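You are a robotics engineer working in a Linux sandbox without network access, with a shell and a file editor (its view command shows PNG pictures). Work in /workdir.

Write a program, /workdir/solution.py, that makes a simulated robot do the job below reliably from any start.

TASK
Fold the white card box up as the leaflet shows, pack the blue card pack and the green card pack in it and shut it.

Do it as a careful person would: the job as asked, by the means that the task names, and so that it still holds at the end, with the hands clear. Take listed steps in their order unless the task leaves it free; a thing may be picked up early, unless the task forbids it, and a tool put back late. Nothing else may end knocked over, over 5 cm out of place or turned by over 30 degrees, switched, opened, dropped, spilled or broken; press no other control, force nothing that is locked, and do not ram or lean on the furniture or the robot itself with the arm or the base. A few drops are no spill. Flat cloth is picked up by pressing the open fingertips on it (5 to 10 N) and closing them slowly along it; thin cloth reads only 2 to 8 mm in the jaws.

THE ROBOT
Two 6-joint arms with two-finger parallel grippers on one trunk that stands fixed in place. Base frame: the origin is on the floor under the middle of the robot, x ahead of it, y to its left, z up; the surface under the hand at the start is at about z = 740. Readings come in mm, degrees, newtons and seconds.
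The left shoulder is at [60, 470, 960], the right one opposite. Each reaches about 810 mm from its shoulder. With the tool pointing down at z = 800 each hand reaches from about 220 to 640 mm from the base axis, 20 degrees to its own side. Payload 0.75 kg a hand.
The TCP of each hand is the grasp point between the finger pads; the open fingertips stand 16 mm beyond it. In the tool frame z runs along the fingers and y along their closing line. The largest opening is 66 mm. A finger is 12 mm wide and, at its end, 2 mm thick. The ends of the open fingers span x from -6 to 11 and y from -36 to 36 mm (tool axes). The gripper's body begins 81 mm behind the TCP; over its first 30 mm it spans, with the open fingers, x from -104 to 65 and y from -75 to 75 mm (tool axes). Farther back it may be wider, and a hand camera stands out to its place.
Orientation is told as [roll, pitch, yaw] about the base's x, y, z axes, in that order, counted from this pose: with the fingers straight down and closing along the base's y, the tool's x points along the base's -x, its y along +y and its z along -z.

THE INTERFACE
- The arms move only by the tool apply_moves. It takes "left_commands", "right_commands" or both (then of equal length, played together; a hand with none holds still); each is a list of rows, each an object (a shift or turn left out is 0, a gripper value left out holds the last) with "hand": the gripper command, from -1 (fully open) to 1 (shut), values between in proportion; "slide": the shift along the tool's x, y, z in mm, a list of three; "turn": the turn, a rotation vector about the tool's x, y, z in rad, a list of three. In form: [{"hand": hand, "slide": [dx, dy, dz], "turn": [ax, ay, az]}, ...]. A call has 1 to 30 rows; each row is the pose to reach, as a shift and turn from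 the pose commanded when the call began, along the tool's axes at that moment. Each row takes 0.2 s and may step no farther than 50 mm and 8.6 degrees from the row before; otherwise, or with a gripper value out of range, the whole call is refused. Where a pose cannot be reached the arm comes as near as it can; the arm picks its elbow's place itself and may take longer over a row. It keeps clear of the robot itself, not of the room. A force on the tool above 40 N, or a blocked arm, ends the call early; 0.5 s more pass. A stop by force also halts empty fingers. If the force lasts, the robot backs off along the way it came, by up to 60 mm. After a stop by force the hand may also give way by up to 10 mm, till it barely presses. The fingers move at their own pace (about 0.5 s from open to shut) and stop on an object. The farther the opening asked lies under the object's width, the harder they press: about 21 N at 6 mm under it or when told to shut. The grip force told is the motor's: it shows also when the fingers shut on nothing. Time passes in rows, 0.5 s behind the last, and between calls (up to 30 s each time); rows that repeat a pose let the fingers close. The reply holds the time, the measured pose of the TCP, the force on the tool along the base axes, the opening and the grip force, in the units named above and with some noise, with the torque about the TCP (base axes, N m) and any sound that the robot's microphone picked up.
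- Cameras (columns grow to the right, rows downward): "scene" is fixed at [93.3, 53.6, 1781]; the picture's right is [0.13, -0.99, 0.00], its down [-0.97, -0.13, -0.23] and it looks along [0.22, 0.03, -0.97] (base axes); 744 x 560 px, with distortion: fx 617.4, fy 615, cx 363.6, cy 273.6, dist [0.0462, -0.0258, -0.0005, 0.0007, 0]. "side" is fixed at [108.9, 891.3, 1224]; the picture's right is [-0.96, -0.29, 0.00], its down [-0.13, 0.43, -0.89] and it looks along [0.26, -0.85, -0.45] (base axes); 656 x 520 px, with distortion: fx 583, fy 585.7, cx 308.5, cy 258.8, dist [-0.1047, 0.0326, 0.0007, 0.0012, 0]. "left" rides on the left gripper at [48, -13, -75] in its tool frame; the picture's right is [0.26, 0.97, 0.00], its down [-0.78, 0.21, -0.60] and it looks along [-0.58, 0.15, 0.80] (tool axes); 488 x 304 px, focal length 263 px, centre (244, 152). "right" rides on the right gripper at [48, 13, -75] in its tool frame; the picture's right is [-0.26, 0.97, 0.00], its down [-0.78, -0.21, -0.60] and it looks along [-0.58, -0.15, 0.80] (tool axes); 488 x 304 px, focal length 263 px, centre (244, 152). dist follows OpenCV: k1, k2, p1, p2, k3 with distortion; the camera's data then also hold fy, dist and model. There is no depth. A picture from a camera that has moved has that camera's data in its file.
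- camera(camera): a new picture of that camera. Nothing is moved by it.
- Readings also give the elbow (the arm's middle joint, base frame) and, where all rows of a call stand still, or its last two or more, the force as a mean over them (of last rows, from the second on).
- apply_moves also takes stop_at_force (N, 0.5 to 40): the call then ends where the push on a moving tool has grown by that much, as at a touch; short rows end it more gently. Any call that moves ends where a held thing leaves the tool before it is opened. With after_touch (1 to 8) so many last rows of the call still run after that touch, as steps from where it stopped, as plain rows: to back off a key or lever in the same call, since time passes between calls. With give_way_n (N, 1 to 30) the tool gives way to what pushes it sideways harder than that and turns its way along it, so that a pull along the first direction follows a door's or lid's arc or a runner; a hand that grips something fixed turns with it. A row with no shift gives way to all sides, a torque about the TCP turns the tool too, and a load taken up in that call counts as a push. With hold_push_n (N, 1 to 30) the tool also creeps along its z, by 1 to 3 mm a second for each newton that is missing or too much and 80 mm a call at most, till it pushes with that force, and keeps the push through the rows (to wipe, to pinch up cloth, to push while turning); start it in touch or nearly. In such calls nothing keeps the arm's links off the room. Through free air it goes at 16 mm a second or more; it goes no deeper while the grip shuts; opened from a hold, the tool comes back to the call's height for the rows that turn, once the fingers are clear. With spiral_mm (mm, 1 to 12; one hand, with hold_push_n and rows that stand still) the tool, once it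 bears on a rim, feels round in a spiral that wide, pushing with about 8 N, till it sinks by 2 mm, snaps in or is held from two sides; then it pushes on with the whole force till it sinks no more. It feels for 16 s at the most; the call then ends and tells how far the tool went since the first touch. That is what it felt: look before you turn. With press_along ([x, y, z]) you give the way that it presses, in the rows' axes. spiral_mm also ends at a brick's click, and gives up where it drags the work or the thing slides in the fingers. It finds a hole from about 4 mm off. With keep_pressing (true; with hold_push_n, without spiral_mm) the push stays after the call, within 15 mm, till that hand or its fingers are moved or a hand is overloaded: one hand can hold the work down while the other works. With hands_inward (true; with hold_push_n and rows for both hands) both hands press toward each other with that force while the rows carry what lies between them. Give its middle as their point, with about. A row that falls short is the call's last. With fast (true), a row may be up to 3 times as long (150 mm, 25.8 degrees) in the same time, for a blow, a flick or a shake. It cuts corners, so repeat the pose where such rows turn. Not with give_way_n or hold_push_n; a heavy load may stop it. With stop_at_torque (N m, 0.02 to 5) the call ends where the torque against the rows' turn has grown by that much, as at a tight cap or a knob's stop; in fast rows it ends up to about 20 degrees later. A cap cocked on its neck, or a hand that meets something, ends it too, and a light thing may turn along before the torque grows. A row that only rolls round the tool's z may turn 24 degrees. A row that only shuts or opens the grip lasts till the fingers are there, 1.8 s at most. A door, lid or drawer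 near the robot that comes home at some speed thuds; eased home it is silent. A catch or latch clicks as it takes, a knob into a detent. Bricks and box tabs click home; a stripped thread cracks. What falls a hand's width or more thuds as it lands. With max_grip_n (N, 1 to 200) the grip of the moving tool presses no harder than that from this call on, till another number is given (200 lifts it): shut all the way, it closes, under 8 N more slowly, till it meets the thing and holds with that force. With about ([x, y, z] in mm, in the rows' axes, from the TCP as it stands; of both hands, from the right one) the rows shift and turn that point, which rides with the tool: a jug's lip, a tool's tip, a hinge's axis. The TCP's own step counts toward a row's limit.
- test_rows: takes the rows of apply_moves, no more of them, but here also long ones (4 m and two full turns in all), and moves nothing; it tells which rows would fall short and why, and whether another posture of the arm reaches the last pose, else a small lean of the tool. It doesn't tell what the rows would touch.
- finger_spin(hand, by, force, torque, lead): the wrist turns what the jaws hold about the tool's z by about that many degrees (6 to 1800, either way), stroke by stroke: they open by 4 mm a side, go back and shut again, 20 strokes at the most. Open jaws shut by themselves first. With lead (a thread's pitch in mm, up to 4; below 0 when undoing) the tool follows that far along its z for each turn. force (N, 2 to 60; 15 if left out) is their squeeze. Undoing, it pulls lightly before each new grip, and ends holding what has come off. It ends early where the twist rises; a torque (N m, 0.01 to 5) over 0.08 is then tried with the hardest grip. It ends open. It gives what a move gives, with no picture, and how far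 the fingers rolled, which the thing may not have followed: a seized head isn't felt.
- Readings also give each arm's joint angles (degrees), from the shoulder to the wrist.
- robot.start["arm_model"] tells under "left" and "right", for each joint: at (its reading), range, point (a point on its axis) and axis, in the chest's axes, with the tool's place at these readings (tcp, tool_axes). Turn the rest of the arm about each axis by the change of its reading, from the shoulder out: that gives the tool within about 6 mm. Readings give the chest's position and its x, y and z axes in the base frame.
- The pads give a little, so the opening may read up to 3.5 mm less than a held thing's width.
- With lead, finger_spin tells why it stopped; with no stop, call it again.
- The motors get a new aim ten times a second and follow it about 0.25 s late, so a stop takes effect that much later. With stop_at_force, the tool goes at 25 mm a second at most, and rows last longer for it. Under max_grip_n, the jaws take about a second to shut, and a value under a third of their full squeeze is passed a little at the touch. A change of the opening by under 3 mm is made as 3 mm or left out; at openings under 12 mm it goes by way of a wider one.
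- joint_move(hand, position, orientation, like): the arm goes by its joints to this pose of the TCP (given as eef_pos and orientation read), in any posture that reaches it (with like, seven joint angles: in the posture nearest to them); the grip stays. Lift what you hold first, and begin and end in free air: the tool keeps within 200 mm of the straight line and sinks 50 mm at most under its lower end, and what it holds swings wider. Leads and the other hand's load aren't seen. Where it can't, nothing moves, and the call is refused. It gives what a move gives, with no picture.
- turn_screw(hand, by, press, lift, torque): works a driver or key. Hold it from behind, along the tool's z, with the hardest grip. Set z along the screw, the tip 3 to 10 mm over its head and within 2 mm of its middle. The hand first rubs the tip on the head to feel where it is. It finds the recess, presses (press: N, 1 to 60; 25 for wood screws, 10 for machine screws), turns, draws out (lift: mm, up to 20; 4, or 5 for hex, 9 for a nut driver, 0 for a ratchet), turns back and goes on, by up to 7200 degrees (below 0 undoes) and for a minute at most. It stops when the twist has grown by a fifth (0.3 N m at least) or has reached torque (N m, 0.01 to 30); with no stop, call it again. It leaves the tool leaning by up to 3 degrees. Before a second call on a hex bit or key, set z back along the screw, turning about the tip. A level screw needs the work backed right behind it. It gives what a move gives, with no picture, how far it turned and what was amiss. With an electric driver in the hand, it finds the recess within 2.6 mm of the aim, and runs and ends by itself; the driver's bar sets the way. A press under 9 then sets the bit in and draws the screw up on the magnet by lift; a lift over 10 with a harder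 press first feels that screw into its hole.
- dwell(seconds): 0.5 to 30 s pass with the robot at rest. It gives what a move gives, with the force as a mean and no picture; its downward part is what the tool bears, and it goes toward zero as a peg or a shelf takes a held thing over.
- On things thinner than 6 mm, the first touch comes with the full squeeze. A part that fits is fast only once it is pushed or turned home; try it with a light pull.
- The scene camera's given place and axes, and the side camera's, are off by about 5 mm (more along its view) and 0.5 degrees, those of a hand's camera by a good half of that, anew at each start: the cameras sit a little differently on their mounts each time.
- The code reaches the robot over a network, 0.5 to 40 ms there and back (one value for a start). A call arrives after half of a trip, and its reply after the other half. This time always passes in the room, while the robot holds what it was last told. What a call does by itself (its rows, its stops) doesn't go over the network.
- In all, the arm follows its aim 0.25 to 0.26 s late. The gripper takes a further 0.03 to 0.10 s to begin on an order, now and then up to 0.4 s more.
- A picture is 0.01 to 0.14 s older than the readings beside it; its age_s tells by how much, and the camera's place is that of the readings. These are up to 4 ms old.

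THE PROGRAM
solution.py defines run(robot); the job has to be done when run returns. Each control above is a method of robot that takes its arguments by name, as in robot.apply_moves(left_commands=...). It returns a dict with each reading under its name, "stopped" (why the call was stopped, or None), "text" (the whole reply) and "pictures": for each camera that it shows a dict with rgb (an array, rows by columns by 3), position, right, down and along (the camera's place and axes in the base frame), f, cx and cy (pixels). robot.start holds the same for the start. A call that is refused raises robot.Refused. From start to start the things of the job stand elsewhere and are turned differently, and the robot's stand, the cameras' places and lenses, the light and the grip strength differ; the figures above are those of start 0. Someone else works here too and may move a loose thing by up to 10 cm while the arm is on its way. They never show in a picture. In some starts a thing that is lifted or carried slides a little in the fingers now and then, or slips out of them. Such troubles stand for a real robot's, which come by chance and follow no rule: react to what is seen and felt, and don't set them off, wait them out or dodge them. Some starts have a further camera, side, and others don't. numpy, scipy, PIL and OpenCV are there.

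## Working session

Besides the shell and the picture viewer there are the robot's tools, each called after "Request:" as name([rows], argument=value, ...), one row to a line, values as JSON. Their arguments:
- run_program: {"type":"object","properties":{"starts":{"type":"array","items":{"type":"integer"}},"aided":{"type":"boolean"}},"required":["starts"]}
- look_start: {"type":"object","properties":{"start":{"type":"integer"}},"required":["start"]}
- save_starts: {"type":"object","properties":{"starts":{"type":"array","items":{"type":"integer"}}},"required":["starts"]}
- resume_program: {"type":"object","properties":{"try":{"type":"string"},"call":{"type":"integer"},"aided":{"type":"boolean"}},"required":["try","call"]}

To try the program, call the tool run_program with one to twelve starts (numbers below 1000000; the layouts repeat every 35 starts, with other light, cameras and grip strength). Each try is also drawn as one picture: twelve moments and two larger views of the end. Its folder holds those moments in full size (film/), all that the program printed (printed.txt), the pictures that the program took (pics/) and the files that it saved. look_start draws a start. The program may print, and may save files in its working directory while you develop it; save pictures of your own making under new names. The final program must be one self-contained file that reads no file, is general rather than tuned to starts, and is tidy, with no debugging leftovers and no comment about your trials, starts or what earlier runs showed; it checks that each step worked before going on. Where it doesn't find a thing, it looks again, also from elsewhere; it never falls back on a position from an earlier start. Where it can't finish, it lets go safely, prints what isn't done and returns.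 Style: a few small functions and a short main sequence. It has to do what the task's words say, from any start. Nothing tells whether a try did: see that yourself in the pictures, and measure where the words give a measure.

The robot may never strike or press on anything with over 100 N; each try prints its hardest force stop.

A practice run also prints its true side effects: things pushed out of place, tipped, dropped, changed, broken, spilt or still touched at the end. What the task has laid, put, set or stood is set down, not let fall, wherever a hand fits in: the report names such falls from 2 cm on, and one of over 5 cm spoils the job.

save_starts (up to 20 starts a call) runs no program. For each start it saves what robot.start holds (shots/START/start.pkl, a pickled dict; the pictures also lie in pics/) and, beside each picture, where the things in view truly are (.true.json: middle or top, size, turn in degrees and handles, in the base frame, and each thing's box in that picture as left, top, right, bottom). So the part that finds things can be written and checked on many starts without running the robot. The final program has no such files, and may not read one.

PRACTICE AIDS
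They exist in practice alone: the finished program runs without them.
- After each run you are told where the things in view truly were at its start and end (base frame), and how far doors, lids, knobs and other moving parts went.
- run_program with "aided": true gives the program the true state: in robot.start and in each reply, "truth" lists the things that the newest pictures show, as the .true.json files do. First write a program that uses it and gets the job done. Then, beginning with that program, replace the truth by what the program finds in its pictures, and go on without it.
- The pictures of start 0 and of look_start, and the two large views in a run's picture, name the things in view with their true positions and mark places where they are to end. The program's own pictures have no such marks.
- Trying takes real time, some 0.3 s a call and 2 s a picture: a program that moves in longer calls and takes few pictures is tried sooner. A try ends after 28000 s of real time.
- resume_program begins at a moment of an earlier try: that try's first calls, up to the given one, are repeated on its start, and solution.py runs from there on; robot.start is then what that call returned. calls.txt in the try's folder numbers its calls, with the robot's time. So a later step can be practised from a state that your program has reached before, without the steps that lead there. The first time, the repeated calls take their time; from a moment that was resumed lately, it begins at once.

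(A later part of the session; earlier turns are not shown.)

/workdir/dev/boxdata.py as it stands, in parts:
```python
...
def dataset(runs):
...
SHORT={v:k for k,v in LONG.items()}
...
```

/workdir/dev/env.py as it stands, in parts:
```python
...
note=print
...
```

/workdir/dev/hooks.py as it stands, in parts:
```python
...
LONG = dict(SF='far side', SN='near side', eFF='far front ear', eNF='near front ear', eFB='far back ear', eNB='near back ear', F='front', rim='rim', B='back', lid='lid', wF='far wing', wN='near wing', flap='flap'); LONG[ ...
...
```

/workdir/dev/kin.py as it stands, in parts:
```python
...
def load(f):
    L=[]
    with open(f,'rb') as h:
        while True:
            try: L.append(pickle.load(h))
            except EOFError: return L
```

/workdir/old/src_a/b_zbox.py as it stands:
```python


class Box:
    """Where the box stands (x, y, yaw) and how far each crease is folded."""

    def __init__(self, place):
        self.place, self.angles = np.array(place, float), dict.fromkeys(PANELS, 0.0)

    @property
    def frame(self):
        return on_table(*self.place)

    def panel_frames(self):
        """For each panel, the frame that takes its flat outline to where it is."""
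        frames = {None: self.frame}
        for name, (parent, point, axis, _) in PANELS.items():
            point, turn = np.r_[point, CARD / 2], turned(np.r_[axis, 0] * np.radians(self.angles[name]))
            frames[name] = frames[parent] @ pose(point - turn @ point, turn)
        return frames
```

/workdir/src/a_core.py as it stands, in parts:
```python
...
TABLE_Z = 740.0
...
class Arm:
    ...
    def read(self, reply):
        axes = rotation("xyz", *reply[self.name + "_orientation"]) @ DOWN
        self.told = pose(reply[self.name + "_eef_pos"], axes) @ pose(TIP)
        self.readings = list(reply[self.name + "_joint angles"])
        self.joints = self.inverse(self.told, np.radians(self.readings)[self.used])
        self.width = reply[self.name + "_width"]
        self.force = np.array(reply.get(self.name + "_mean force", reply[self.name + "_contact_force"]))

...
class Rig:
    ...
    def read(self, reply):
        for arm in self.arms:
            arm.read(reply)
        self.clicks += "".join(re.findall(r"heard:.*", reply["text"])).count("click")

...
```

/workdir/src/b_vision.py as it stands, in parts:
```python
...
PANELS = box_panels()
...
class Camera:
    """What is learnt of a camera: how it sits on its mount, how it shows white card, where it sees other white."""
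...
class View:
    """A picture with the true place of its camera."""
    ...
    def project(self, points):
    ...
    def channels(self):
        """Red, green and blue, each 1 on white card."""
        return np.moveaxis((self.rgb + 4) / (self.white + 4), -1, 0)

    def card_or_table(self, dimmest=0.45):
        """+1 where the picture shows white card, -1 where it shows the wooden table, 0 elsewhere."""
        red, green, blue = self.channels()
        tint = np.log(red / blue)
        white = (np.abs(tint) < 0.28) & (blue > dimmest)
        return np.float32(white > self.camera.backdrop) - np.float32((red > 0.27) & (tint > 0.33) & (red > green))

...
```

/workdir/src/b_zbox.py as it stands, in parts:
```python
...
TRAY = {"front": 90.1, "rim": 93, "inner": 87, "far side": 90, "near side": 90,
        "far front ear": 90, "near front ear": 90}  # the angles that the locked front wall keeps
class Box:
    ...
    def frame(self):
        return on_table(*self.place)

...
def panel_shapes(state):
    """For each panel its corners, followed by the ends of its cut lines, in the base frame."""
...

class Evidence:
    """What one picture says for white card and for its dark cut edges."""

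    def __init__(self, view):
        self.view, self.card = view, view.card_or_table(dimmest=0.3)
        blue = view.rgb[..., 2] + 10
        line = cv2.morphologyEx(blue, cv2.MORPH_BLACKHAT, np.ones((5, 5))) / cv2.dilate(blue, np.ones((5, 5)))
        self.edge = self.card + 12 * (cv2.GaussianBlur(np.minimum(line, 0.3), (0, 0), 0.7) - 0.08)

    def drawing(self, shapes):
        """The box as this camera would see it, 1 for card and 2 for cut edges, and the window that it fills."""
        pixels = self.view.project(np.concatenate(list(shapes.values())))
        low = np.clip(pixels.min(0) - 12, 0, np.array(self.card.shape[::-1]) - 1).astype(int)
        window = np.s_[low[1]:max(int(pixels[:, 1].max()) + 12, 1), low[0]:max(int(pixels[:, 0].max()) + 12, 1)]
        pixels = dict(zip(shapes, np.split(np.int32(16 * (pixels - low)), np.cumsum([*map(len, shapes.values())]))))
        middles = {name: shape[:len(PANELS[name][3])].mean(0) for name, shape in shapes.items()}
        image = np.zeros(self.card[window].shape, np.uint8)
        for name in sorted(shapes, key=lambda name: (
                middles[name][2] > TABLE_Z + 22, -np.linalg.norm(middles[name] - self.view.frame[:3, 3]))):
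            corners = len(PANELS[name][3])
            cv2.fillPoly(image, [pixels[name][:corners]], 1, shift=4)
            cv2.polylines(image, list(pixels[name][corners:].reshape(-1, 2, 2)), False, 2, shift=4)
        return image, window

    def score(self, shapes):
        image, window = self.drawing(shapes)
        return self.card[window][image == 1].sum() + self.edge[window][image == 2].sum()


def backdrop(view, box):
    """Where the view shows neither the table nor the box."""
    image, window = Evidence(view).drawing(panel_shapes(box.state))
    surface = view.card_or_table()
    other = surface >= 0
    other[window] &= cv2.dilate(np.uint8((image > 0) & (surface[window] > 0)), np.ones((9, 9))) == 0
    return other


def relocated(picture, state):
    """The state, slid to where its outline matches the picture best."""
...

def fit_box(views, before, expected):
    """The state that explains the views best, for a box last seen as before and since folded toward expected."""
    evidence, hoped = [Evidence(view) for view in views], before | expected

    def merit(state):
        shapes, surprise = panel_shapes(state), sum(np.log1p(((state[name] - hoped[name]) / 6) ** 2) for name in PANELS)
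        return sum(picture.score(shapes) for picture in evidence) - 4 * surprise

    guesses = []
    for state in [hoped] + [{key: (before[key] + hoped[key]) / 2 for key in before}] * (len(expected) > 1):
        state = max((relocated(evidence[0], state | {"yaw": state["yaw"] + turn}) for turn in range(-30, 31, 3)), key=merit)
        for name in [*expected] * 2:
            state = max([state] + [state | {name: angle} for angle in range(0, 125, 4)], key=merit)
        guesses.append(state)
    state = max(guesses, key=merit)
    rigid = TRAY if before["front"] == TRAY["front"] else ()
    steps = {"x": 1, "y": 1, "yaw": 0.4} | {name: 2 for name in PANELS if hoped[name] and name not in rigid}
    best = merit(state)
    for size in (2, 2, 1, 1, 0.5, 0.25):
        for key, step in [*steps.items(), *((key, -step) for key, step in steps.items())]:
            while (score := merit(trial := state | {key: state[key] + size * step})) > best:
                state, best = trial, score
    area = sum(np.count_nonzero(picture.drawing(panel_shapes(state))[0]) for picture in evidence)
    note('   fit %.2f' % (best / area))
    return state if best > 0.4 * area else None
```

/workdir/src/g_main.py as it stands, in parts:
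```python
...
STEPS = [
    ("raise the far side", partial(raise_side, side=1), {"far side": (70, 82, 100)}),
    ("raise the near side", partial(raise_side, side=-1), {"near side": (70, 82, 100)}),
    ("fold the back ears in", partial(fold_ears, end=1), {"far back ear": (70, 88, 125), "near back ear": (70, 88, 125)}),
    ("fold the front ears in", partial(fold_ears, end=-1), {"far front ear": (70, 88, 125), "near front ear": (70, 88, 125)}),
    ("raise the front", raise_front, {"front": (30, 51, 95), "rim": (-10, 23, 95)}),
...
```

```bash
cd /workdir && cat dev/hooks.py dev/boxdata.py dev/env.py tmp/t.py tmp/t2.py; ls runs | tail -20; nproc
```

```text
# ================================================================ development hooks
import pickle, glob, os, json
np.set_printoptions(suppress=True, precision=1, linewidth=220)
SH = {'white card box': 'box', 'wall top': 'rim', 'front wall': 'F', 'inner wall': 'in', 'right front ear': 'eFF', 'left front ear': 'eNF', 'right back ear': 'eFB', 'left back ear': 'eNB',
      'lid': 'lid', 'right side': 'SF', 'left side': 'SN', 'back wall': 'B', 'right lid wing': 'wF', 'left lid wing': 'wN', 'lid flap': 'flap'}
ORDER = 'SF SN eFF eNF eFB eNB F rim in B lid wF wN flap'.split()
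TRUTH = {}
def note(*a):
    with open('log.txt', 'a') as f: print(*a, file=f)
def boxpts(x0, x1, y0, y1, z0, z1, d=8):
    g = np.stack(np.meshgrid(*[np.linspace(a, b, int((b - a) / d) + 2) for a, b in ((x0, x1), (y0, y1), (z0, z1))]), -1).reshape(-1, 3)
    return g[((g == [x0, y0, z0]) | (g == [x1, y1, z1])).any(1)]
BODY = np.concatenate([boxpts(-33, 35, -75, 75, -108, -76), boxpts(-108, -58, -22, 22, -143, -95), boxpts(-58, 22, -16, 16, -135, -108), boxpts(-30, 30, -38, 38, -200, -130)]) - TIP
def hand_points(arm, width):
    s = 13 if arm.name == 'right' else -13
    P = [BODY, boxpts(42, 66, s - 11, s + 13, -95, -69) - TIP]
    for z in np.arange(0, 93, 4.0):
        x0, x1 = np.interp(z, [0, 66, 75, 92], [-4.8, -28, -20, -20]), np.interp(z, [0, 26, 55, 64, 75, 92], [4.9, 10.3, 19, 28, 20, 20])
        y0, y1 = 0.09 * min(z, 70), np.interp(z, [0, 26, 50, 70], [1.5, 12.2, 21, 25])
        for sg in (1, -1): P.append([(x, sg * (width / 2 + y), -z) for x in np.linspace(x0, x1, 5) for y in (y0, (y0 + y1) / 2, y1)])
    return np.concatenate(P)
def clearance(rig, poses=None, widths=None):
    from scipy.spatial import cKDTree
    P = [apply(poses[i] if poses else a.pose, hand_points(a, widths[i] if widths else a.width)) for i, a in enumerate(rig.arms)]
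    out = {'hands': cKDTree(P[0]).query(P[1])[0].min()}
    for p, n in zip(P, 'LR'):
        out[n + 'plate'] = np.hypot(np.maximum(p[:, 0] - 176, 0), np.maximum(np.abs(p[:, 2] - 808) - 26, 0)).min()
        out[n + 'leaf'] = np.maximum((495 - p[:, 0]) * 0.81 + (p[:, 2] - 740) * 0.59, -115 - p[:, 1]).min()
        out[n + 'table'] = p[:len(BODY) + 60, 2].min() - 740
    return out
class Spy:
    def __init__(s, robot): s.r = robot; s.start = robot.start; s.Refused = robot.Refused; s.t = robot.start.get('t', 0); s.n = 0; s.seen = {}; s.take(robot.start)
    def take(s, r):
        if 't' in r: s.t = r['t']; s.seen = {}; s.last = {k: v for k, v in r.items() if k not in ('pictures', 'truth')}
        for t in r.get('truth', []):
            k = SH.get(t['name'].replace('white card box ', ''), t['name']); TRUTH[k] = s.seen[k] = t
    def __getattr__(s, name):
        def call(**kw):
            r = getattr(s.r, name)(**kw); s.n += 1; s.take(r)
            if name != 'camera':
                extra = [l for l in r['text'].split('\n') if not l.startswith(('t:', 'left_', 'right_', 'chest', 'stops so')) and 'joints allow' not in l]
                if extra: note('   !! call', s.n, str(extra)[:330])
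            return r
        return call
def angles(rig):
    s = rig.robot.seen; o = ''
    if 'box' in s: o = 'box%s %.0f t%.0f ' % (np.array(s['box']['centre']).astype(int), s['box']['yaw'], s['box'].get('tilt', 0))
    return o + ' '.join('%s=%.0f' % (k, s[k]['now']) for k in ORDER if k in s and abs(s[k]['now']) > 0.9)
def show(rig, tag, *arms, cams=(), frame=None):
    for c in cams:
        if c in rig.cameras: rig.look(c)
    F = np.linalg.inv(frame) if frame is not None else pose((0, 0, -740))
    o = '%d %s' % (rig.robot.n, tag)
    for a in arms:
        o += ' %s%s e%s F%s w%.0f' % (a.name[0].upper(), (F @ a.pose)[:3, 3], F[:3, :3] @ (a.pose - a.goal)[:3, 3], a.force.round().astype(int), a.width)
    note(o, '|', angles(rig))
_send = Rig.send
def send(rig, *a):
    ok = _send(rig, *a)
    c = {k: int(v) for k, v in clearance(rig).items() if v < 8}
    if c: note('   near', rig.robot.n, c)
    with open('trace.pkl', 'ab') as f:
        pickle.dump(dict(n=rig.robot.n, t=rig.robot.t, truth=dict(rig.robot.seen), moved=[x.name for x in a[0]], **{x.name: {k: getattr(x, k) for k in 'joints zero goal_joints drag trim push force width goal pose command'.split()} for x in rig.arms}), f)
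    return ok
Rig.send = send
SAVED = {}
_look = Rig.look
def look(rig, name):
    v = _look(rig, name); v.n = rig.robot.n
    with open('views.pkl', 'ab') as f:
        pickle.dump(dict(n=v.n, name=name, white=v.white, backdrop=np.packbits(v.camera.backdrop) if np.any(v.camera.backdrop) and not SAVED.get(name) and not SAVED.update({name: 1}) else None, frame=v.frame, carrier=v.carrier, truth=dict(rig.robot.seen), arms=[(a.joints + a.zero, a.width) for a in rig.arms]), f)
    return v
Rig.look = look
def checkpoint(rig, tag, **extra):
    r = rig.robot.dwell(seconds=0.5)
    d = dict(arms=[dict(a.__dict__) for a in rig.arms], cameras={k: (c.mount, c.white, c.backdrop) for k, c in rig.cameras.items()}, extra=extra, n=rig.robot.n, truth=TRUTH, more={k: v for k, v in rig.__dict__.items() if k not in ('robot', 'arms', 'left', 'right', 'cameras', 'views')})
    import gzip; pickle.dump(d, gzip.open('cp_%.1f_%.1f_%.1f.pkz' % (r['t'], r['left_eef_pos'][0], r['right_eef_pos'][0]), 'wb'))
    note('CHECKPOINT', tag, 'call', rig.robot.n, 't', r['t'])
def begin(robot):
    import gzip
    spy = Spy(robot); r = robot.start
    if r['t'] == 0: return Rig(spy), None
    d = next(d for f in glob.glob('/workdir/runs/%s/cp_*.pkz' % RESUME[0]) if (d := pickle.load(gzip.open(f, 'rb')))['n'] == int(RESUME[1])); note('resumed', RESUME)
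    rig = Rig.__new__(Rig); rig.views = []; rig.__dict__.update(d['more']); rig.robot = spy; spy.n = d['n']; rig.adrift = True
    for k, v in d['truth'].items(): TRUTH.setdefault(k, v)
    rig.left, rig.right = rig.arms = Arm.__new__(Arm), Arm.__new__(Arm)
    for a, s in zip(rig.arms, d['arms']): a.opening = OPEN; a.__dict__.update(s); a.read(r)
    rig.cameras = {k: Camera(getattr(rig, k, None)) for k in d['cameras']}
    for k, c in rig.cameras.items(): c.mount, c.white, c.backdrop = d['cameras'][k]
    return rig, d['extra']
def true_place(rig):
    b = TRUTH['box']; ys = [b['yaw']]
    if 'B' in rig.robot.seen: ys.append(np.degrees(np.arctan2(TRUTH['B']['axis'][1], TRUTH['B']['axis'][0])))
    return np.array([b['centre'][0], b['centre'][1], np.mean(ys)]) + getattr(rig, 'offset', 0)
LONG = dict(SF='far side', SN='near side', eFF='far front ear', eNF='near front ear', eFB='far back ear', eNB='near back ear', F='front', rim='rim', B='back', lid='lid', wF='far wing', wN='near wing', flap='flap'); LONG['in'] = 'inner'
def compare(rig, box):
    o = '%d observe %s' % (rig.robot.n, box.place)
    s = rig.robot.seen
    if 'box' in s and hasattr(rig, 'offset'): o += ' err%s' % (box.place - true_place(rig))
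    note(o, ' '.join('%s:%.0f%s' % (k, box.state[LONG[k]], '/%.0f' % s[k]['now'] if k in s else '') for k in ORDER if abs(box.state[LONG[k]] - LAST.get(k, 0)) > 5 or k in s and abs(box.state[LONG[k]] - s[k]['now']) > 7))
    LAST.update({k: box.state[LONG[k]] for k in ORDER})
LAST = {}
def compare_pack(rig, colour, place, tag=''):
    t = rig.robot.seen.get(colour + ' card pack')
    if place is None: return note(rig.robot.n, 'pack', colour, tag, 'not found')
    if tag or np.abs(place - LAST.get(colour, 0))[:2].max() > 6:
        note(rig.robot.n, 'pack', colour, tag, place, 'err%s' % ((place - (*t['centre'][:2], t['yaw']) - rig.offset + 90) % 180 - 90) if t else '')
    LAST[colour] = place
# builds a list of observations with truth
exec(open('/workdir/dev/env.py').read())
import re
def dataset(runs):
    out=[]
    for run in runs:
        run='/workdir/runs/'+run; V=run_views(run); T=records(run+'/trace.pkl')
        import gzip; f=sorted(glob.glob(run+'/cp_*'))[0]; cp=pickle.load((gzip.open if f[-1]=='z' else open)(f,'rb')); off=cp['more']['offset']
        ev=sorted([(d['n'],d['truth']) for d in T]+[(v.d['n'],v.d['truth']) for v in V],key=lambda e:e[0])
        for a,b in zip(V,V[1:]):
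            if (a.name,b.name)==('scene','side') and a.d['n']>30:
                n=b.d['n']; t={}
                for m,tr in sorted(ev,key=lambda e:-abs(e[0]-n+0.4)):
                    if -4<=m-n<=3: t.update(tr)
                past={}
                for m,tr in ev:
                    if m<=n: past.update(tr)
                past.update(t)
                if 'box' not in t: continue
                yaw=t['box']['yaw']
                ax=[np.degrees(np.arctan(t[k]['axis'][1]/t[k]['axis'][0])) for k in ('B','F','lid','rim') if k in t and 'axis' in t[k]]
                if ax: yaw=(yaw+ax[0])/2
                st=dict(x=t['box']['centre'][0]+off[0],y=t['box']['centre'][1]+off[1],yaw=yaw,floor=0)|{LONG[k]:(past[k]['now'] if k in past else 0) for k in LONG}
                for v in (a,b):
                    if not np.any(v.camera.backdrop): bx=Box((0,0,0)); bx.state=st; v.camera.backdrop=backdrop(v,bx)
                out.append(dict(run=run[14:],n=n,views=[a,b],state=st,packs={c:np.array((*t[c+' card pack']['centre'][:2],t[c+' card pack']['yaw']))+off for c in SLOTS if c+' card pack' in t},sure=[LONG[k] for k in LONG if k in t]))
    return out
def overlay(v,state,k=1.5,size=(480,300),draw=True):
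    sh=panel_shapes(state); p=v.project(apply(on_table(state['x'],state['y'],state['yaw']),(0,60,20)))
    M=np.array([[k,0,size[0]/2-k*p[0]],[0,k,size[1]/2-k*p[1]]]); im=cv2.warpAffine(cv2.imread(v.file),M,size,flags=cv2.INTER_CUBIC)
    for n,s in sh.items() if draw else (): cv2.polylines(im,[np.int32(16*(v.project(s[:len(PANELS[n][3])])*k+M[:,2]))],True,(255,0,255),1,cv2.LINE_AA,4)
    return im
SHORT={v:k for k,v in LONG.items()}

def evid(v,state,k=1.5,size=(480,300)):
    e=Evidence(v); f=v.file; cv2.imwrite('/workdir/tmp/m2.png',np.uint8(np.clip(np.dstack([e.card*90+100,e.card*90+100,(e.edge-e.card)*70+70]),0,255))); v.file='/workdir/tmp/m2.png'
    im=overlay(v,state,k,size,False); v.file=f; return im
import sys,pickle,time,glob,os; sys.path.insert(0,'/workdir/dev')
from vis0 import truth, loadpic
from kin import load
for _f in sorted(glob.glob('/workdir/src/[a-y]_*.py'))+['/workdir/dev/hooks.py']: exec(compile(open(_f).read(),_f,'exec'))
note=print
class FakeR: pass
def mkrig(s=10):
    r=FakeR(); r.start=pickle.load(open(f'/workdir/shots/{s%35}/start.pkl','rb')); return Rig(r)
def lastrun(k=1): return sorted(glob.glob('/workdir/runs/*'))[-k]
def records(path):
    f=open(path,'rb'); V=[]
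    while 1:
        try: V.append(pickle.load(f))
        except EOFError: return V
def run_views(run):
    V=records(run+'/views.pkl'); F=[f for f in sorted(glob.glob(run+'/pics/*.png')) if not os.path.basename(f).startswith('000')]
    out=[]; cams={}
    for d,f in zip(V,F):
        v=View(loadpic(f),cams.setdefault(d['name'],Camera(None))); v.name=d['name']; v.white=d.get('white',v.white); v.camera.backdrop=v.camera.backdrop if d.get('backdrop') is None else np.unpackbits(d['backdrop'])[:v.rgb[...,0].size].reshape(v.rgb.shape[:2])>0; v.frame=d['frame']; v.carrier=d['carrier']; v.d=d; v.file=f; out.append(v)
    return out
exec(open('/workdir/dev/boxdata.py').read())
D=dataset(['049_start10','049_start5','034_start2','034_start0'])
LOCK=['far side','near side','front','rim','inner','far front ear','near front ear']
def test(nv,verbose=False,every=1):
    E=[];A=[]; g=np.random.default_rng(0)
    for d in D[::every]:
        st=d['state']; loose=[k for k in PANELS if abs(st[k])>2.5 and not (k in LOCK and st['rim']>80)]
        before={k:v+(g.uniform(-6,6) if k in loose or k in ('x','y','yaw') else 0) for k,v in st.items()}
        s,b=fit_box(d['views'][:nv],before,{},loose)
        E.append([s[k]-st[k] for k in ('x','y','yaw')]); A+=[(k,s[k]-st[k]) for k in loose if k in d['sure']]
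        if verbose: print(d['run'],d['n'],np.array(E[-1]),' '.join('%s=%.0f/%.0f'%(SHORT[k],s[k],st[k]) for k in d['sure'] if abs(s[k]-st[k])>4))
    E=np.array(E); np.set_printoptions(precision=2)
    return 'rms %s max %s '%(np.sqrt((E**2).mean(0)),np.abs(E).max(0))+' '.join('%s %.0f/%.0f'%(SHORT[k],np.mean(a),np.std(a)) for k in SHORT if (a:=[e for n,e in A if n==k]))
if __name__=='__main__':
  for ch in sys.argv[1:]:
    old={k:globals()[k] for k in re.findall(r'(\w+)=',ch)}; exec(ch)
    print(ch); print('  2',test(2,every=2)); print('  1',test(1,every=2)); globals().update(old)
exec(open('/workdir/dev/boxdata.py').read())
rows=[]; cache={}
for a in sys.argv[1:]:
    run,n=a.split(':'); D=cache.get(run) or cache.setdefault(run,{d['n']:d for d in dataset([run])}); d=D[int(n)]
    rows.append(np.hstack([im for v in d['views'] for im in (overlay(v,d['state'],1.2,(340,240),False),evid(v,d['state'],1.2,(340,240)))]))
cv2.imwrite('tmp/m.png',np.vstack(rows))
035_start0
036_start0
037_start0
038_start0
039_start0
039_start10
040_start0
041_start0
042_start0
043_start0
044_start0
045_start0
046_start0
046_start10
047_start0
048_start0
049_start10
049_start5
050_start24
050_start7
2
```

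```bash
cd /workdir && dev/log.sh 050_start7 | cut -c1-220; dev/log.sh 050_start24 | cut -c1-220
```

```text
===== runs/050_start7
calibrated [406.6 58.5 17.5] 0.905982905982906 [ 0.5 0. 0.3 -2.3 0.6 -2.4] [-0.7 -0.1 -0.1 2.9 0. 1.8]
offset [-1.4 3.5 0. ]
35 pack blue [ 289. -295. 1.5] err[1.4 0.5 0.5]
aside blue [ 289. -295. 1.5] (np.float64(485.0), np.float64(-340.0))
41 [406.9 59.3 17.7] err[0.2 0.8 0.5]
41 pack blue [ 481. -333. 1.5] err[ 1.4 2.5 -0.5]
41 pack green [366. 498. 40.5] err[-5.6 -5.5 0.5]
aside green [366. 498. 40.5] (np.float64(345.0), np.float64(525.0))
47 [406.9 59.3 17.7] err[0.2 0.8 0.5]
47 pack green [347. 526. 40.5] err[-3.6 -4.5 0.5]
53 [330.1 -5.4 1.7] err[ 0.5 0.1 -0.3]
59 [319.5 -8.4 -0. ] err[ 0.9 0.1 -0. ]
81 [319. -13.9 -1.7] err[0.4 0.6 0.3] SF:82
88 [347. -11. 22.3] err[-0.7 0.5 0.3]
 !! call 92 ['stopped in row 6 (right hand): the force on the tool passed its limit at 42 N (the readings are from after the stop); the commanded pose is now the measured one']
99 [348.4 -13.5 22.3] err[-0.3 -0.1 0.3]
RETRY stopped in row 6 (right hand): the force on the tool passed its limit at 42 N (the readings are from after the stop); the commanded pose is now the measured one ['near side']
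120 [354.5 -16.8 24.4] err[0.9 0.7 0.4] SN:82
127 [360.7 -13.8 3. ] err[ 1. 0.7 -0. ] SN:75
146 [360.7 -13.3 2.6] err[ 0. 0.2 -0.4] SF:72 SN:69 eFB:88 eNB:23
RETRY None ['near back ear']
158 [360.7 -13.3 2.6] err[0. 0.2 0.6] eNB:95
178 [361.6 -14.5 2.8] err[ 0. -0.1 0.8] eFF:80/79 eNF:54/90
RETRY None ['near front ear']
190 [362.6 -15.5 2.6] err[-0. 0.9 0.6] eNF:56/94
RETRY None ['near front ear']
202 [363.1 -17.3 2.6] err[-0.6 0.2 0.6] eNF:52/96
RETRY None ['near front ear']
214 [364.8 -18.6 2.6] err[ 0.1 -0.1 0.6] eNF:102/98
235 [365.7 -19.8 2.5] err[0.1 1.6 0.5] SF:82 SN:78 eNF:96/98 F:52/51 rim:23/24
 !! call 253 ['heard: click, click']
261 [367.9 -22.4 2.3] err[1.3 1.1 0.3] SF:92 SN:114 eFF:92/90 eNF:125/90 F:88/90 rim:90/88 in:87/91
RETRY None ['near side', 'near front ear']
283 [367.2 -25. 2.3] err[ 2.6 -0.6 1.3] SN:88 eNF:96/90
303 [367.2 -25. 2.3] err[ 1.6 -0.6 1.3] SF:90 eNF:90/90 eFB:92 eNB:8
RETRY None ['near back ear']
322 [366.4 -24. 1.7] err[0.8 0.4 0.7]
RETRY None ['near back ear']
341 [366.4 -24. 1.7] err[ 0.8 -0.6 0.7] eNB:100
349 [356.9 -10. 0.4] err[-0.7 0.5 0.4]
363 [356.4 -10. 0.8] err[-1.2 -0.5 -0.2] B:30
374 [354.8 -10.1 0.8] err[-0.8 -0.6 -0.2] B:1
382 [ 338.9 -184.9 -0.4] err[0.3 1.5 0.4]
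406 [ 340.1 -183.3 0.2] err[-0.5 1.2 0.2] wF:91
415 [ 358.8 -190.2 -6.6] err[0.2 0.3 0.3]
438 [ 358.5 -187.8 -7.5] err[-0.1 0.7 0.2] wN:123
RETRY None ['near wing']
450 [ 358.5 -189. -7.5] err[-0.1 0.4 0.2] wN:92
468 [ 355.1 -190.8 -7.5] err[0.5 1.6 0.5] flap:81
476 [357.1 -13.5 -0.3] err[-0.6 -1. -0.3] wN:101/93 flap:65/67
479 pack blue close [ 482. -335. 1.5] err[ 2.4 0.5 -0.5]
490 [358.1 -13.5 -0.1] err[-0.6 -1. -0.1] wN:102/93
490 pack blue [378. 16. 0.] err[ -9.6 24.5 -89. ]
490 [358.1 -13.5 -0.1] err[-0.6 -1. -0.1] wN:102/93
494 pack green close [347. 529. 40.5] err[-3.6 -1.5 0.5]
505 [354.8 -11.7 -0.1] err[ 0.1 0.8 -0.1] wN:103/93
505 pack green [325. 9. 90.] err[ 1.4 10.5 0. ]
505 [355.1 -11.8 -0.1] err[ 0.5 0.6 -0.1] wN:102/93
536 [352.7 -15.4 0.3] err[-1.9 -0.9 0.3] eNB:108 B:82 lid:102 flap:52/86
RETRY None ['lid']
 !! call 564 ['heard: thud']
FAILED the box is not to be seen
581 failed L[380.9 521.8 190.3] e[0.9 1.8 0.3] F[-3 0 0] w65 R[ 381.4 -470.2 189.8] e[ 1.4 -0.2 -0.2] F[0 0 1] w66 |
checkpoints 35 82 121 159 215 236 284 342 364 375 407 451 469 491 506 least fit -0.02
===== runs/050_start24
calibrated [320.6 52.3 23.1] 0.8018867924528302 [-0.1 0.3 -0.1 0.6 0.2 -0.8] [ 0.1 0.4 -0.2 -1.4 1.3 2.4]
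offset [-2.4 -1.7 0. ]
35 pack blue [ 475. -337. 46.5] err[0.4 1.7 1.5]
35 pack green [455. 411. 82.5] err[ 0.4 -2.3 0.5]
aside green [455. 411. 82.5] (np.float64(485.0), np.float64(410.0))
41 [321.1 52.1 23. ] err[ 0.5 -0.2 -0. ]
41 pack green [483. 409. 82.5] err[ 0.4 -2.3 0.5]
47 [321.4 -7.6 4. ] err[ 0.8 0. -0. ]
68 [319.7 -13.1 2.2] err[ 0.1 -0.4 0.2] SF:82
75 [344.5 -12.4 20.5] err[ 0.9 0.2 -0.5]
81 [350.1 -8.4 23.7] err[ 0.5 0.2 -0.3]
102 [353.7 -11.1 25.1] err[ 1.1 -0.5 0.1] SN:82
109 [358.3 -13.3 4.5] err[ 0.7 -0.7 -0.5]
115 [357.2 -10.4 0.4] err[-0.4 0.3 -0.6]
134 [359. -10.1 0.5] err[ 0.4 -0.4 -0.5] SN:69 eFB:85 eNB:88
154 [359. -11.1 0.5] err[ 0.4 -0.4 0.5] eFF:88 eNF:94
175 [359.8 -12.8 0.2] err[ 0.2 -0.2 0.2] SF:83 SN:82 eFF:94 F:52/51 rim:24/23
 !! call 191 ['heard: click, click']
199 [359. -14.6 -0.2] err[-0.5 0.1 -0.2] SF:90 SN:91 eFF:84/90 eNF:82 F:88/90 rim:93/91 in:94/88
219 [359. -14.3 -0.2] err[-0.5 0.3 -0.2] eFF:90 eNF:90 eFB:90 in:87/85
234 [359. -5.1 2.4] err[ 0.4 12.6 1.4] eNB:85 B:38
245 [355.9 -18.7 1.7] err[-0.7 -0.1 -0.3] eNB:92 B:0
253 [ 337.4 -188.5 -0.5] err[-1.2 0.2 -0.5]
275 [ 339.1 -187.8 0.3] err[-1.5 0.9 0.3] wF:88
283 [ 359.6 -191.4 -6.1] err[ 0. 0.3 -0.1]
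305 [ 359.4 -189.9 -7.1] err[-0.2 0.7 -0.1] wN:86
323 [ 355.6 -192.6 -7.1] err[-2. -0.9 -0.1] eFB:84/92 B:10 flap:64
331 [358.2 -6.2 -0.9] err[-1.4 2.4 -0.9] eFB:92 B:18 wF:102/90 wN:72/89
334 pack blue close [ 474. -340. 45.] err[-0.6 -1.3 0. ]
 !! call 340 ['stopped in row 6 (right hand): the held thing left the tool; the commanded pose is now the measured one']
348 [358.5 -8. -0.8] err[-1.1 0.7 -0.8] wF:102/90 wN:72/89 flap:60/68
RETRY the pack is not in the fingers []
348 pack blue [ 468. -319. 49.5] err[-0.6 1.7 0.5]
aside blue [ 468. -319. 49.5] (np.float64(485.0), np.float64(-340.0))
354 [358.5 -9.5 -0.8] err[-1.1 -0.8 -0.8] wF:102/90 wN:72/89 flap:59/68
354 pack blue [ 482. -334. 49.5] err[-0.6 1.7 0.5]
357 pack blue close [ 482. -337. 49.5] err[-0.6 -1.3 0.5]
370 [358.5 -9.5 -0.8] err[-1.1 -0.8 -0.8] wF:103/90 wN:72/89 flap:59/68
370 pack blue [384. -5. 90.] err[-1.6 -2.3 1. ]
370 [358.5 -9.5 -0.8] err[-1.1 -0.8 -0.8] wF:103/90 wN:72/89 flap:59/68
374 pack green close [484. 411. 82.5] err[ 1.4 -0.3 0.5]
387 [352.6 -9.5 -0. ] err[-1. -0.8 -0. ] wF:99/90 wN:76/89 flap:58/68
387 pack green [322. 1. 90.] err[ 0.4 -0.3 0. ]
387 [352.6 -9.5 -0. ] err[-1. -0.8 -0. ] wF:99/90 wN:76/89 flap:58/68
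418 [350.8 -15. 0.2] err[-0.7 -2.3 0.2] eNB:80 B:84 lid:99 wF:108 wN:82 flap:87/86
420 end | box[354 -11 741] 0 t0 F=90 rim=94 in=85 flap=86
checkpoints 35 69 103 135 155 176 200 220 235 246 276 306 324 371 388 419 least fit 0.83
```

```bash
cd /workdir && python3 tmp/t2.py 050_start7:146 050_start7:178 050_start7:261 050_start7:303 050_start24:331 050_start7:536
```

```text
(no output)
```

View /workdir/tmp/m.png

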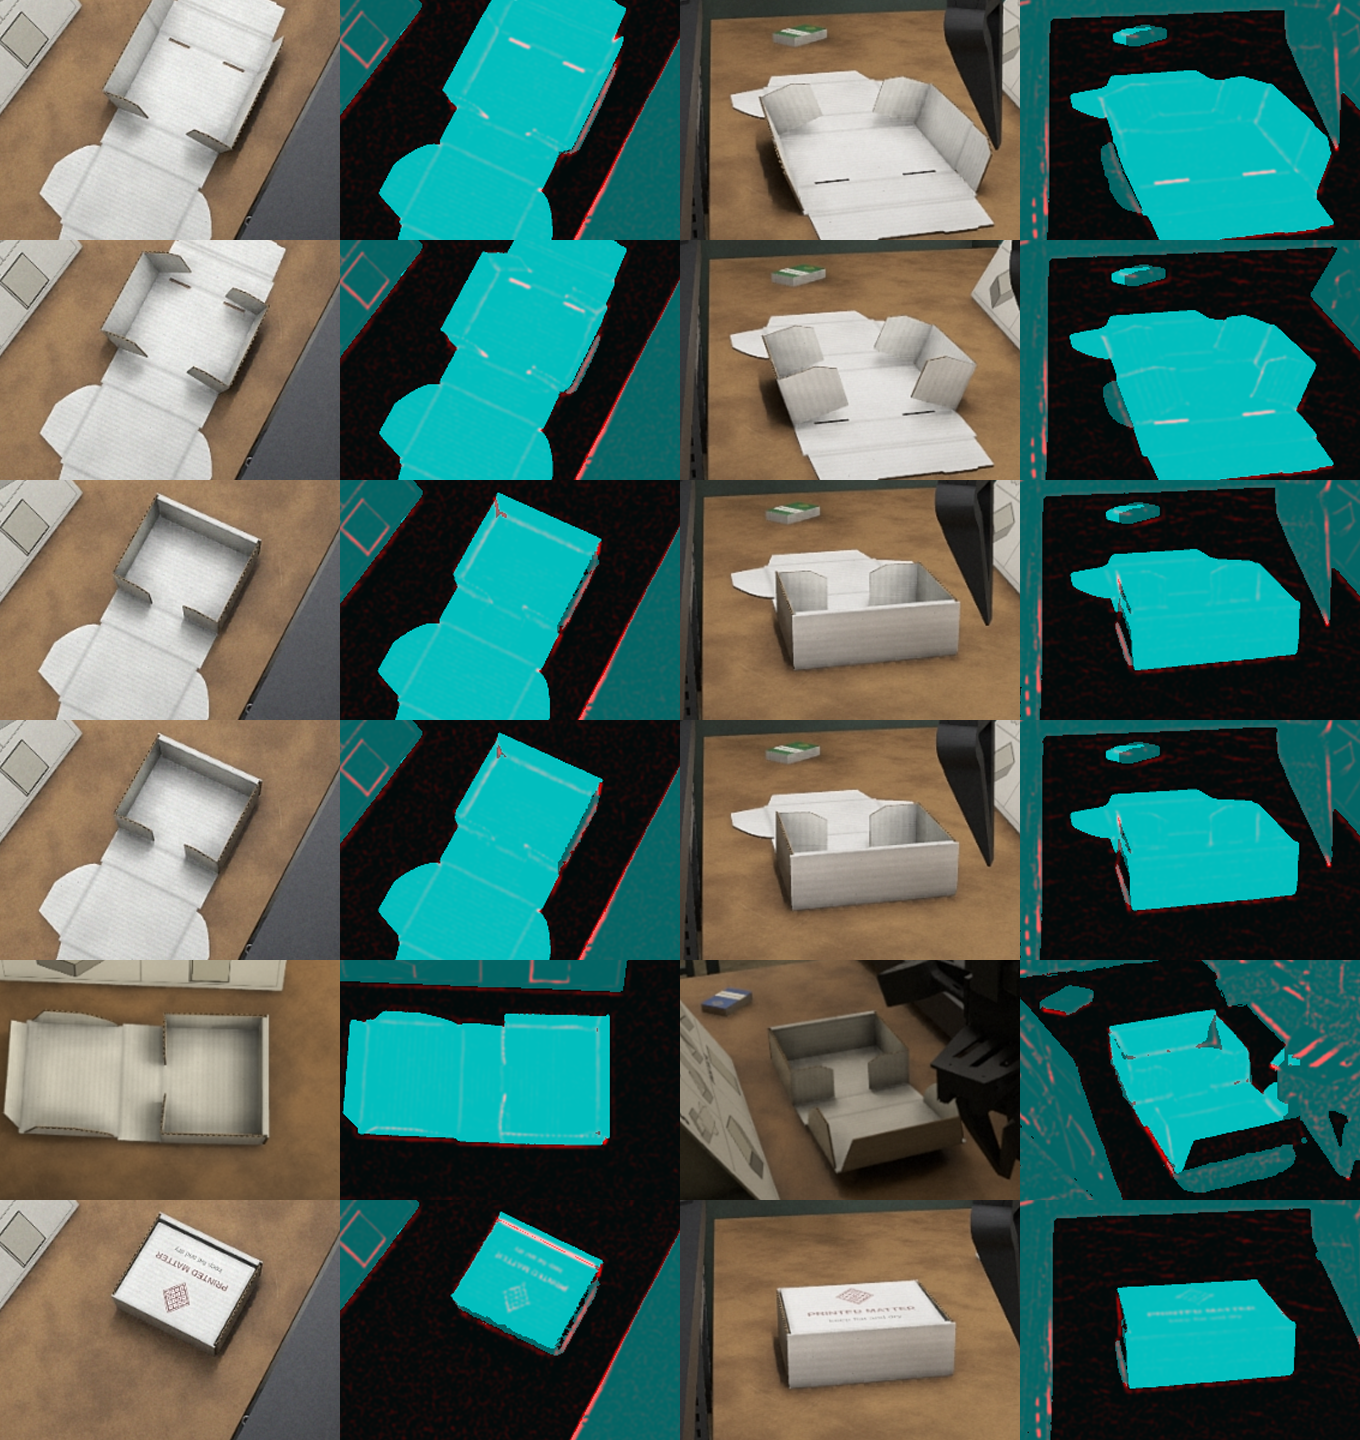

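```bash
cd /workdir && cat > tmp/mk.py <<'Q'
exec(open('/workdir/dev/boxdata.py').read())
RUNS=['049_start10','049_start5','050_start7','050_start24','034_start2','034_start0']
for run in RUNS:
    D=dataset([run])
    for vi in (0,1):
        C=[];T=[];B=[]
        for d in D:
            v=d['views'][vi]; e=Evidence(v); im,w=e.drawing(panel_shapes(d['state']))
            r,g,b=v.channels(); t=np.log(r/b)[w]
            m=cv2.erode(np.uint8(im>0),np.ones((7,7)))>0; o=(cv2.dilate(np.uint8(im>0),np.ones((7,7)))==0)&~v.camera.backdrop[w]&(r[w]>0.15)
            C.append(t[m]);T.append(t[o]);B.append(b[w][m])
        np.set_printoptions(precision=2)
        print(run,vi,len(D),'card',np.percentile(np.concatenate(C),[1,50,80,90,95,98,99.5]),'blue',np.percentile(np.concatenate(B),[1,5,20]),'table',np.percentile(np.concatenate(T),[1,3,10,50,90]))
Q
python3 tmp/mk.py
cat > tmp/mk2.py <<'Q'
exec(open('/workdir/dev/boxdata.py').read())
np.set_printoptions(precision=2)
o=[]
for s in range(35):
    st=pickle.load(open(f'/workdir/shots/{s}/start.pkl','rb'))
    l=[]
    for c in ('scene','side'):
        v=View(st['pictures'][c],Camera(None)); r,g,b=v.channels(); t=np.log(r/b)
        l.append(np.percentile(t[v.card_or_table()<0],[10,50]))
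    o.append('%d %s'%(s,np.ravel(l)))
print('  '.join(o))
Q
python3 tmp/mk2.py
```

```text
049_start10 0 27 card [-0.08 -0.    0.    0.01  0.02  0.06  0.16] blue [0.37 0.53 0.83] table [-0.05  0.43  0.48  0.55  0.59]
049_start10 1 27 card [-0.05  0.    0.05  0.07  0.22  0.27  0.33] blue [0.36 0.46 0.72] table [-0.    0.31  0.55  0.6   0.63]
049_start5 0 21 card [-0.03 -0.    0.01  0.01  0.02  0.06  0.14] blue [0.41 0.55 0.85] table [0.4  0.45 0.48 0.55 0.58]
049_start5 1 21 card [-0.01  0.    0.06  0.12  0.26  0.39  0.43] blue [0.25 0.35 0.52] table [0.32 0.35 0.38 0.42 0.44]
050_start7 0 35 card [-0.01  0.    0.01  0.01  0.05  0.08  0.19] blue [0.37 0.49 0.84] table [0.39 0.42 0.45 0.49 0.52]
050_start7 1 35 card [-0.01  0.01  0.08  0.1   0.11  0.17  0.34] blue [0.31 0.5  0.63] table [0.46 0.53 0.57 0.59 0.61]
050_start24 0 27 card [-0.07 -0.    0.01  0.02  0.04  0.09  0.19] blue [0.3  0.46 0.78] table [0.37 0.46 0.49 0.55 0.59]
050_start24 1 27 card [-0.01  0.01  0.09  0.19  0.28  0.47  0.51] blue [0.05 0.08 0.42] table [0.13 0.35 0.38 0.43 0.5 ]
034_start2 0 14 card [-0.08 -0.    0.    0.01  0.01  0.01  0.06] blue [0.36 0.79 0.91] table [0.32 0.42 0.45 0.53 0.56]
034_start2 1 14 card [-0.02 -0.    0.01  0.05  0.13  0.27  0.35] blue [0.05 0.1  0.79] table [0.36 0.39 0.42 0.45 0.48]
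034_start0 0 11 card [-0.04  0.    0.01  0.01  0.02  0.03  0.09] blue [0.38 0.7  0.89] table [0.36 0.45 0.49 0.54 0.58]
034_start0 1 11 card [-0.04  0.    0.01  0.02  0.03  0.08  0.14] blue [0.44 0.54 0.93] table [-0.03  0.39  0.45  0.52  0.54]
0 [0.47 0.54 0.46 0.53]  1 [0.49 0.55 0.4  0.5 ]  2 [0.46 0.52 0.41 0.46]  3 [0.48 0.56 0.43 0.52]  4 [0.49 0.54 0.4  0.47]  5 [0.48 0.56 0.38 0.43]  6 [0.47 0.54 0.54 0.59]  7 [0.45 0.54 0.57 0.6 ]  8 [0.51 0.59 0.59 0.63]  9 [0.47 0.53 0.55 0.59]  10 [0.5  0.58 0.57 0.61]  11 [0.52 0.57 0.62 0.64]  12 [0.47 0.56 0.58 0.6 ]  13 [0.47 0.55 0.53 0.58]  14 [0.47 0.52 0.54 0.58]  15 [0.47 0.53 0.4  0.47]  16 [0.48 0.55 0.56 0.59]  17 [0.47 0.53 0.57 0.59]  18 [0.45 0.5  0.54 0.57]  19 [0.46 0.54 0.43 0.51]  20 [0.46 0.53 0.57 0.6 ]  21 [0.49 0.57 0.44 0.51]  22 [0.47 0.55 0.58 0.6 ]  23 [0.53 0.68 0.48 0.55]  24 [0.48 0.56 0.41 0.49]  25 [0.49 0.56 0.57 0.63]  26 [0.48 0.53 0.45 0.58]  27 [0.46 0.52 0.54 0.57]  28 [0.47 0.55 0.41 0.5 ]  29 [0.49 0.55 0.41 0.49]  30 [0.48 0.54 0.59 0.62]  31 [0.48 0.54 0.59 0.6 ]  32 [0.48 0.54 0.58 0.61]  33 [0.48 0.56 0.55 0.59]  34 [0.49 0.54 0.58 0.6 ]
```

```bash
cd /workdir && mkdir -p old/v4 && cp -r src old/v4/ && python3 - <<'Q'
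s=open('src/b_zbox.py').read()
i=s.index('class Evidence:'); j=s.index('def backdrop(')
s=s[:i]+'''EG, ES, E0, OUT, PRIOR, SIDEW, PW, TH = 5, 0.10, 0.4, 0.2, 12, 0.5, 6, 2


class Evidence:
    """What one picture says, pixel by pixel, for the inside of the card, for its outside and for its cut edges."""

    def __init__(self, view):
        self.view, self.card = view, view.card_or_table(dimmest=0.3)
        slope = np.hypot(*np.gradient(np.log(view.channels()[2] + 0.1)))
        edge = np.maximum(self.card, 0) + EG * (np.tanh(cv2.GaussianBlur(slope, (0, 0), 0.8) / ES) - E0)
        outside = np.maximum(self.card, -OUT)  # lit from the table, it may take on the table's colour
        self.gains = self.card, outside, edge

    def drawing(self, shapes):
        """The box as this camera would see it, its parts numbered like the gains, and the window that it fills."""
        pixels = self.view.project(np.concatenate(list(shapes.values())))
        low = np.clip(pixels.min(0) - 12, 0, np.array(self.card.shape[::-1]) - 1).astype(int)
        window = np.s_[low[1]:max(int(pixels[:, 1].max()) + 12, 1), low[0]:max(int(pixels[:, 0].max()) + 12, 1)]
        pixels = dict(zip(shapes, np.split(np.int32(16 * (pixels - low)), np.cumsum([*map(len, shapes.values())]))))
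        middles = {name: shape[:len(PANELS[name][3])].mean(0) for name, shape in shapes.items()}
        image = np.zeros(self.card[window].shape, np.uint8)
        for name in sorted(shapes, key=lambda name: (
                middles[name][2] > TABLE_Z + 22, -np.linalg.norm(middles[name] - self.view.frame[:3, 3]))):
            outline, cuts = np.split(pixels[name], [len(PANELS[name][3])])
            cv2.fillPoly(image, [outline], 2 if cv2.contourArea(outline, oriented=True) > 0 else 1, shift=4)
            cv2.polylines(image, list(cuts.reshape(-1, 2, 2)), False, 3, thickness=TH, shift=4)
        return image, window

    def score(self, shapes):
        image, window = self.drawing(shapes)
        return sum(gain[window][image == part].sum() for part, gain in enumerate(self.gains, 1))


'''+s[j:]
i=s.index('def fit_box(')
s=s[:i]+'''def refined(state, steps, merit):
    """Nudge the state by these steps for as long as that makes it better."""
    best = merit(state)
    for size in (2, 2, 1, 1, 0.5, 0.25):
        for key, step in [*steps.items(), *((key, -step) for key, step in steps.items())]:
            while (score := merit(trial := state | {key: state[key] + size * step})) > best:
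                state, best = trial, score
    return state


def fit_box(views, before, expected):
    """The state that explains the views best, for a box last seen as before and since folded toward expected."""
    evidence, hoped = [Evidence(view) for view in views], before | expected
    weights = [1] + [SIDEW] * len(views[1:])
    rigid = TRAY if before["front"] == TRAY["front"] else ()
    steps = {"x": 1, "y": 1, "yaw": 0.4} | {name: 2 for name in PANELS if hoped[name] and name not in rigid}

    def merit(state):
        shapes, surprise = panel_shapes(state), sum(np.log1p(((state[name] - hoped[name]) / PW) ** 2) for name in PANELS)
        return np.dot(weights, [picture.score(shapes) for picture in evidence]) - PRIOR * surprise

    shares = (1, 1.25, 0.75, 0.5, 0) if expected else (1,)
    guesses = [{key: before[key] + share * (hoped[key] - before[key]) for key in before} for share in shares]
    state = max((relocated(evidence[0], guess | {"yaw": guess["yaw"] + turn})
                 for guess in guesses for turn in range(-30, 31, 3)), key=merit)
    for _ in range(2):
        for name in expected:
            state = max([state] + [state | {name: angle} for angle in range(0, 125, 3)], key=merit)
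        state = refined(state, steps, merit)
    area = np.dot(weights, [np.count_nonzero(picture.drawing(panel_shapes(state))[0]) for picture in evidence])
    note('   fit %.2f' % (merit(state) / area))
    return state if merit(state) > 0.4 * area else None
'''
open('src/b_zbox.py','w').write(s)
Q
cat > tmp/t.py <<'Q'
import os; os.environ['OMP_NUM_THREADS']=os.environ['OPENBLAS_NUM_THREADS']='1'
exec(open('/workdir/dev/boxdata.py').read())
cv2.setNumThreads(0); note=lambda *a:0
RUNS=os.environ.get('RUNS','049_start10 049_start5 050_start7 050_start24 034_start2 034_start0').split()
D=dataset(RUNS)
EXP=[{k:v[1] for k,v in s[2].items()} for s in STEPS if s[2]]
for e in EXP:
    if e=={'back':45}: e['back']=32
CASES=[]; g=np.random.default_rng(0)
def noisy(st,amp=4):
    st={k:(v+g.uniform(-amp,amp) if abs(v)>2.5 or k in ('x','y','yaw') else 0) for k,v in st.items()}
    if st['rim']>80: st|=TRAY
    return st
for p,d in zip(D,D[1:]):
    if p['run']!=d['run']: continue
    a,b=p['state'],d['state']
    gain=[sum(abs(a[k]-v)-abs(b[k]-v) for k,v in e.items())-0.3*sum(abs(b[k]-v) for k,v in e.items()) for e in EXP]; e=EXP[np.argmax(gain)]
    if max(gain)>18: CASES+= [('done',d,noisy(a),e),('not',p,noisy(a),e)]
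    elif g.random()<0.4: CASES.append(('same',d,noisy(b,7),{}))
def one(a):
    i,nv=a; kind,d,before,e=CASES[i]; t=time.process_time(); s=fit_box(d['views'][:nv],before,e); return s,time.process_time()-t
def test(nv,verbose=False):
    from multiprocessing import Pool
    with Pool(2) as P: R=P.map(one,[(i,nv) for i in range(len(CASES))],4)
    E=[];A=[];bad=[]
    for (kind,d,before,e),(s,t) in zip(CASES,R):
        st=d['state']
        if s is None: bad.append('%s:%d NONE'%(d['run'],d['n'])); continue
        E.append([s[k]-st[k] for k in ('x','y','yaw')]); ks=[k for k in LONG.values() if (k in e or before[k]) and not (k in TRAY and before['rim']==TRAY['rim'])]
        A+=[(k,s[k]-st[k]) for k in ks if k in d['sure'] and abs(s[k]-st[k])<20]
        w=['%s=%.0f/%.0f'%(SHORT[k],s[k],st[k]) for k in ks if abs(s[k]-st[k])>(12 if k in d['sure'] else 20)]
        if np.abs(E[-1]).max()>3: w.append(str(np.round(E[-1],1)))
        if w: bad.append('%s:%d %s '%(d['run'][9:],d['n'],kind)+' '.join(w))
    E=np.array(E); np.set_printoptions(precision=2)
    return 'n%d %.1fs rms %s max %s '%(len(R),np.mean([r[1] for r in R]),np.sqrt((E**2).mean(0)),np.abs(E).max(0))+' '.join('%s %.0f/%.0f'%(SHORT[k],np.mean(a),np.std(a)) for k in SHORT if (a:=[e for n,e in A if n==k]))+'\n    %d bad: '%len(bad)+'; '.join(bad)[:int(os.environ.get('LEN',900))]
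if __name__=='__main__':
  for ch in sys.argv[1:]:
    old={k:globals()[k] for k in re.findall(r'(\w+)=',ch)}; exec(ch)
    print(ch)
    for nv in os.environ.get('NV','21'): print('  ',nv,test(int(nv)),flush=True)
    globals().update(old)
Q
time python3 tmp/t.py EG=5
```

```text
EG=5
   2 n131 1.5s rms [1.04 0.88 0.45] max [4.18 3.72 1.41] SF 1/1 SN -1/2 eFF 0/2 eNF 0/2 eFB 0/3 eNB -0/3 F -1/6 rim 2/4 B -0/1 lid 3/6 wF 1/2 wN 1/4 flap -1/4 in 1/5
    10 bad: 10:228 done in=98/85 [-3.3 -0.5 -0.3]; 10:422 done flap=50/86; 5:206 done F=71/90 rim=57/94 in=43/85 [-4.2  0.8 -0.8]; 7:261 done eFF=114/90; 7:363 not [-1.4 -3.7 -0.3]; 24:305 done wN=76/89; 24:370 same [-0.3 -3.  -0.1]; 24:418 done eFB=79/92 eNB=80/94 lid=105/93 flap=42/86; 2:187 done eFB=85/67 eNB=87/67; 0:165 done eFB=82/68 eNB=87/69
   1 n131 1.2s rms [1.28 1.11 0.53] max [4.6  5.97 1.8 ] SF 1/1 SN -1/3 eFF 1/2 eNF -0/2 eFB 1/3 eNB -0/4 F -0/3 rim 2/3 B 0/3 lid 2/4 wF 1/3 wN -0/6 flap -1/3 in -2/2
    24 bad: 10:63 not SF=42/0; 10:228 done [-3.3 -0.5 -0.5]; 10:275 not wF=33/0; 10:329 done wN=78/91; 10:422 done flap=48/86; 5:54 not SF=39/0; 5:206 done F=42/90 rim=57/94 in=42/85 [-3.9  0.6 -0.7]; 5:305 done wN=76/90; 7:127 not eNB=-14/-1; 7:363 not [ 0.1 -6.  -0.3]; 7:382 not wF=14/0; 7:415 same [4.6 4.4 1.8]; 7:536 done flap=41/86; 7:505 not [-1.1 -3.4 -0.2]; 24:199 done SN=78/91; 24:245 done [ 0.6 -3.   0.9]; 24:253 not wF=36/0; 24:305 done wN=74/89; 24:283 not wN=-12/1; 24:370 same [-0.8 -3.   0.1]; 24:418 done eNB=80/94 lid=123/93 flap=-4/86; 2:63 not SF=40/0; 2:187 done eFB=85/67 eNB=87/67; 0:165 done eNB=87/69
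real	3m10.505s
user	5m56.699s
sys	0m2.433s
```

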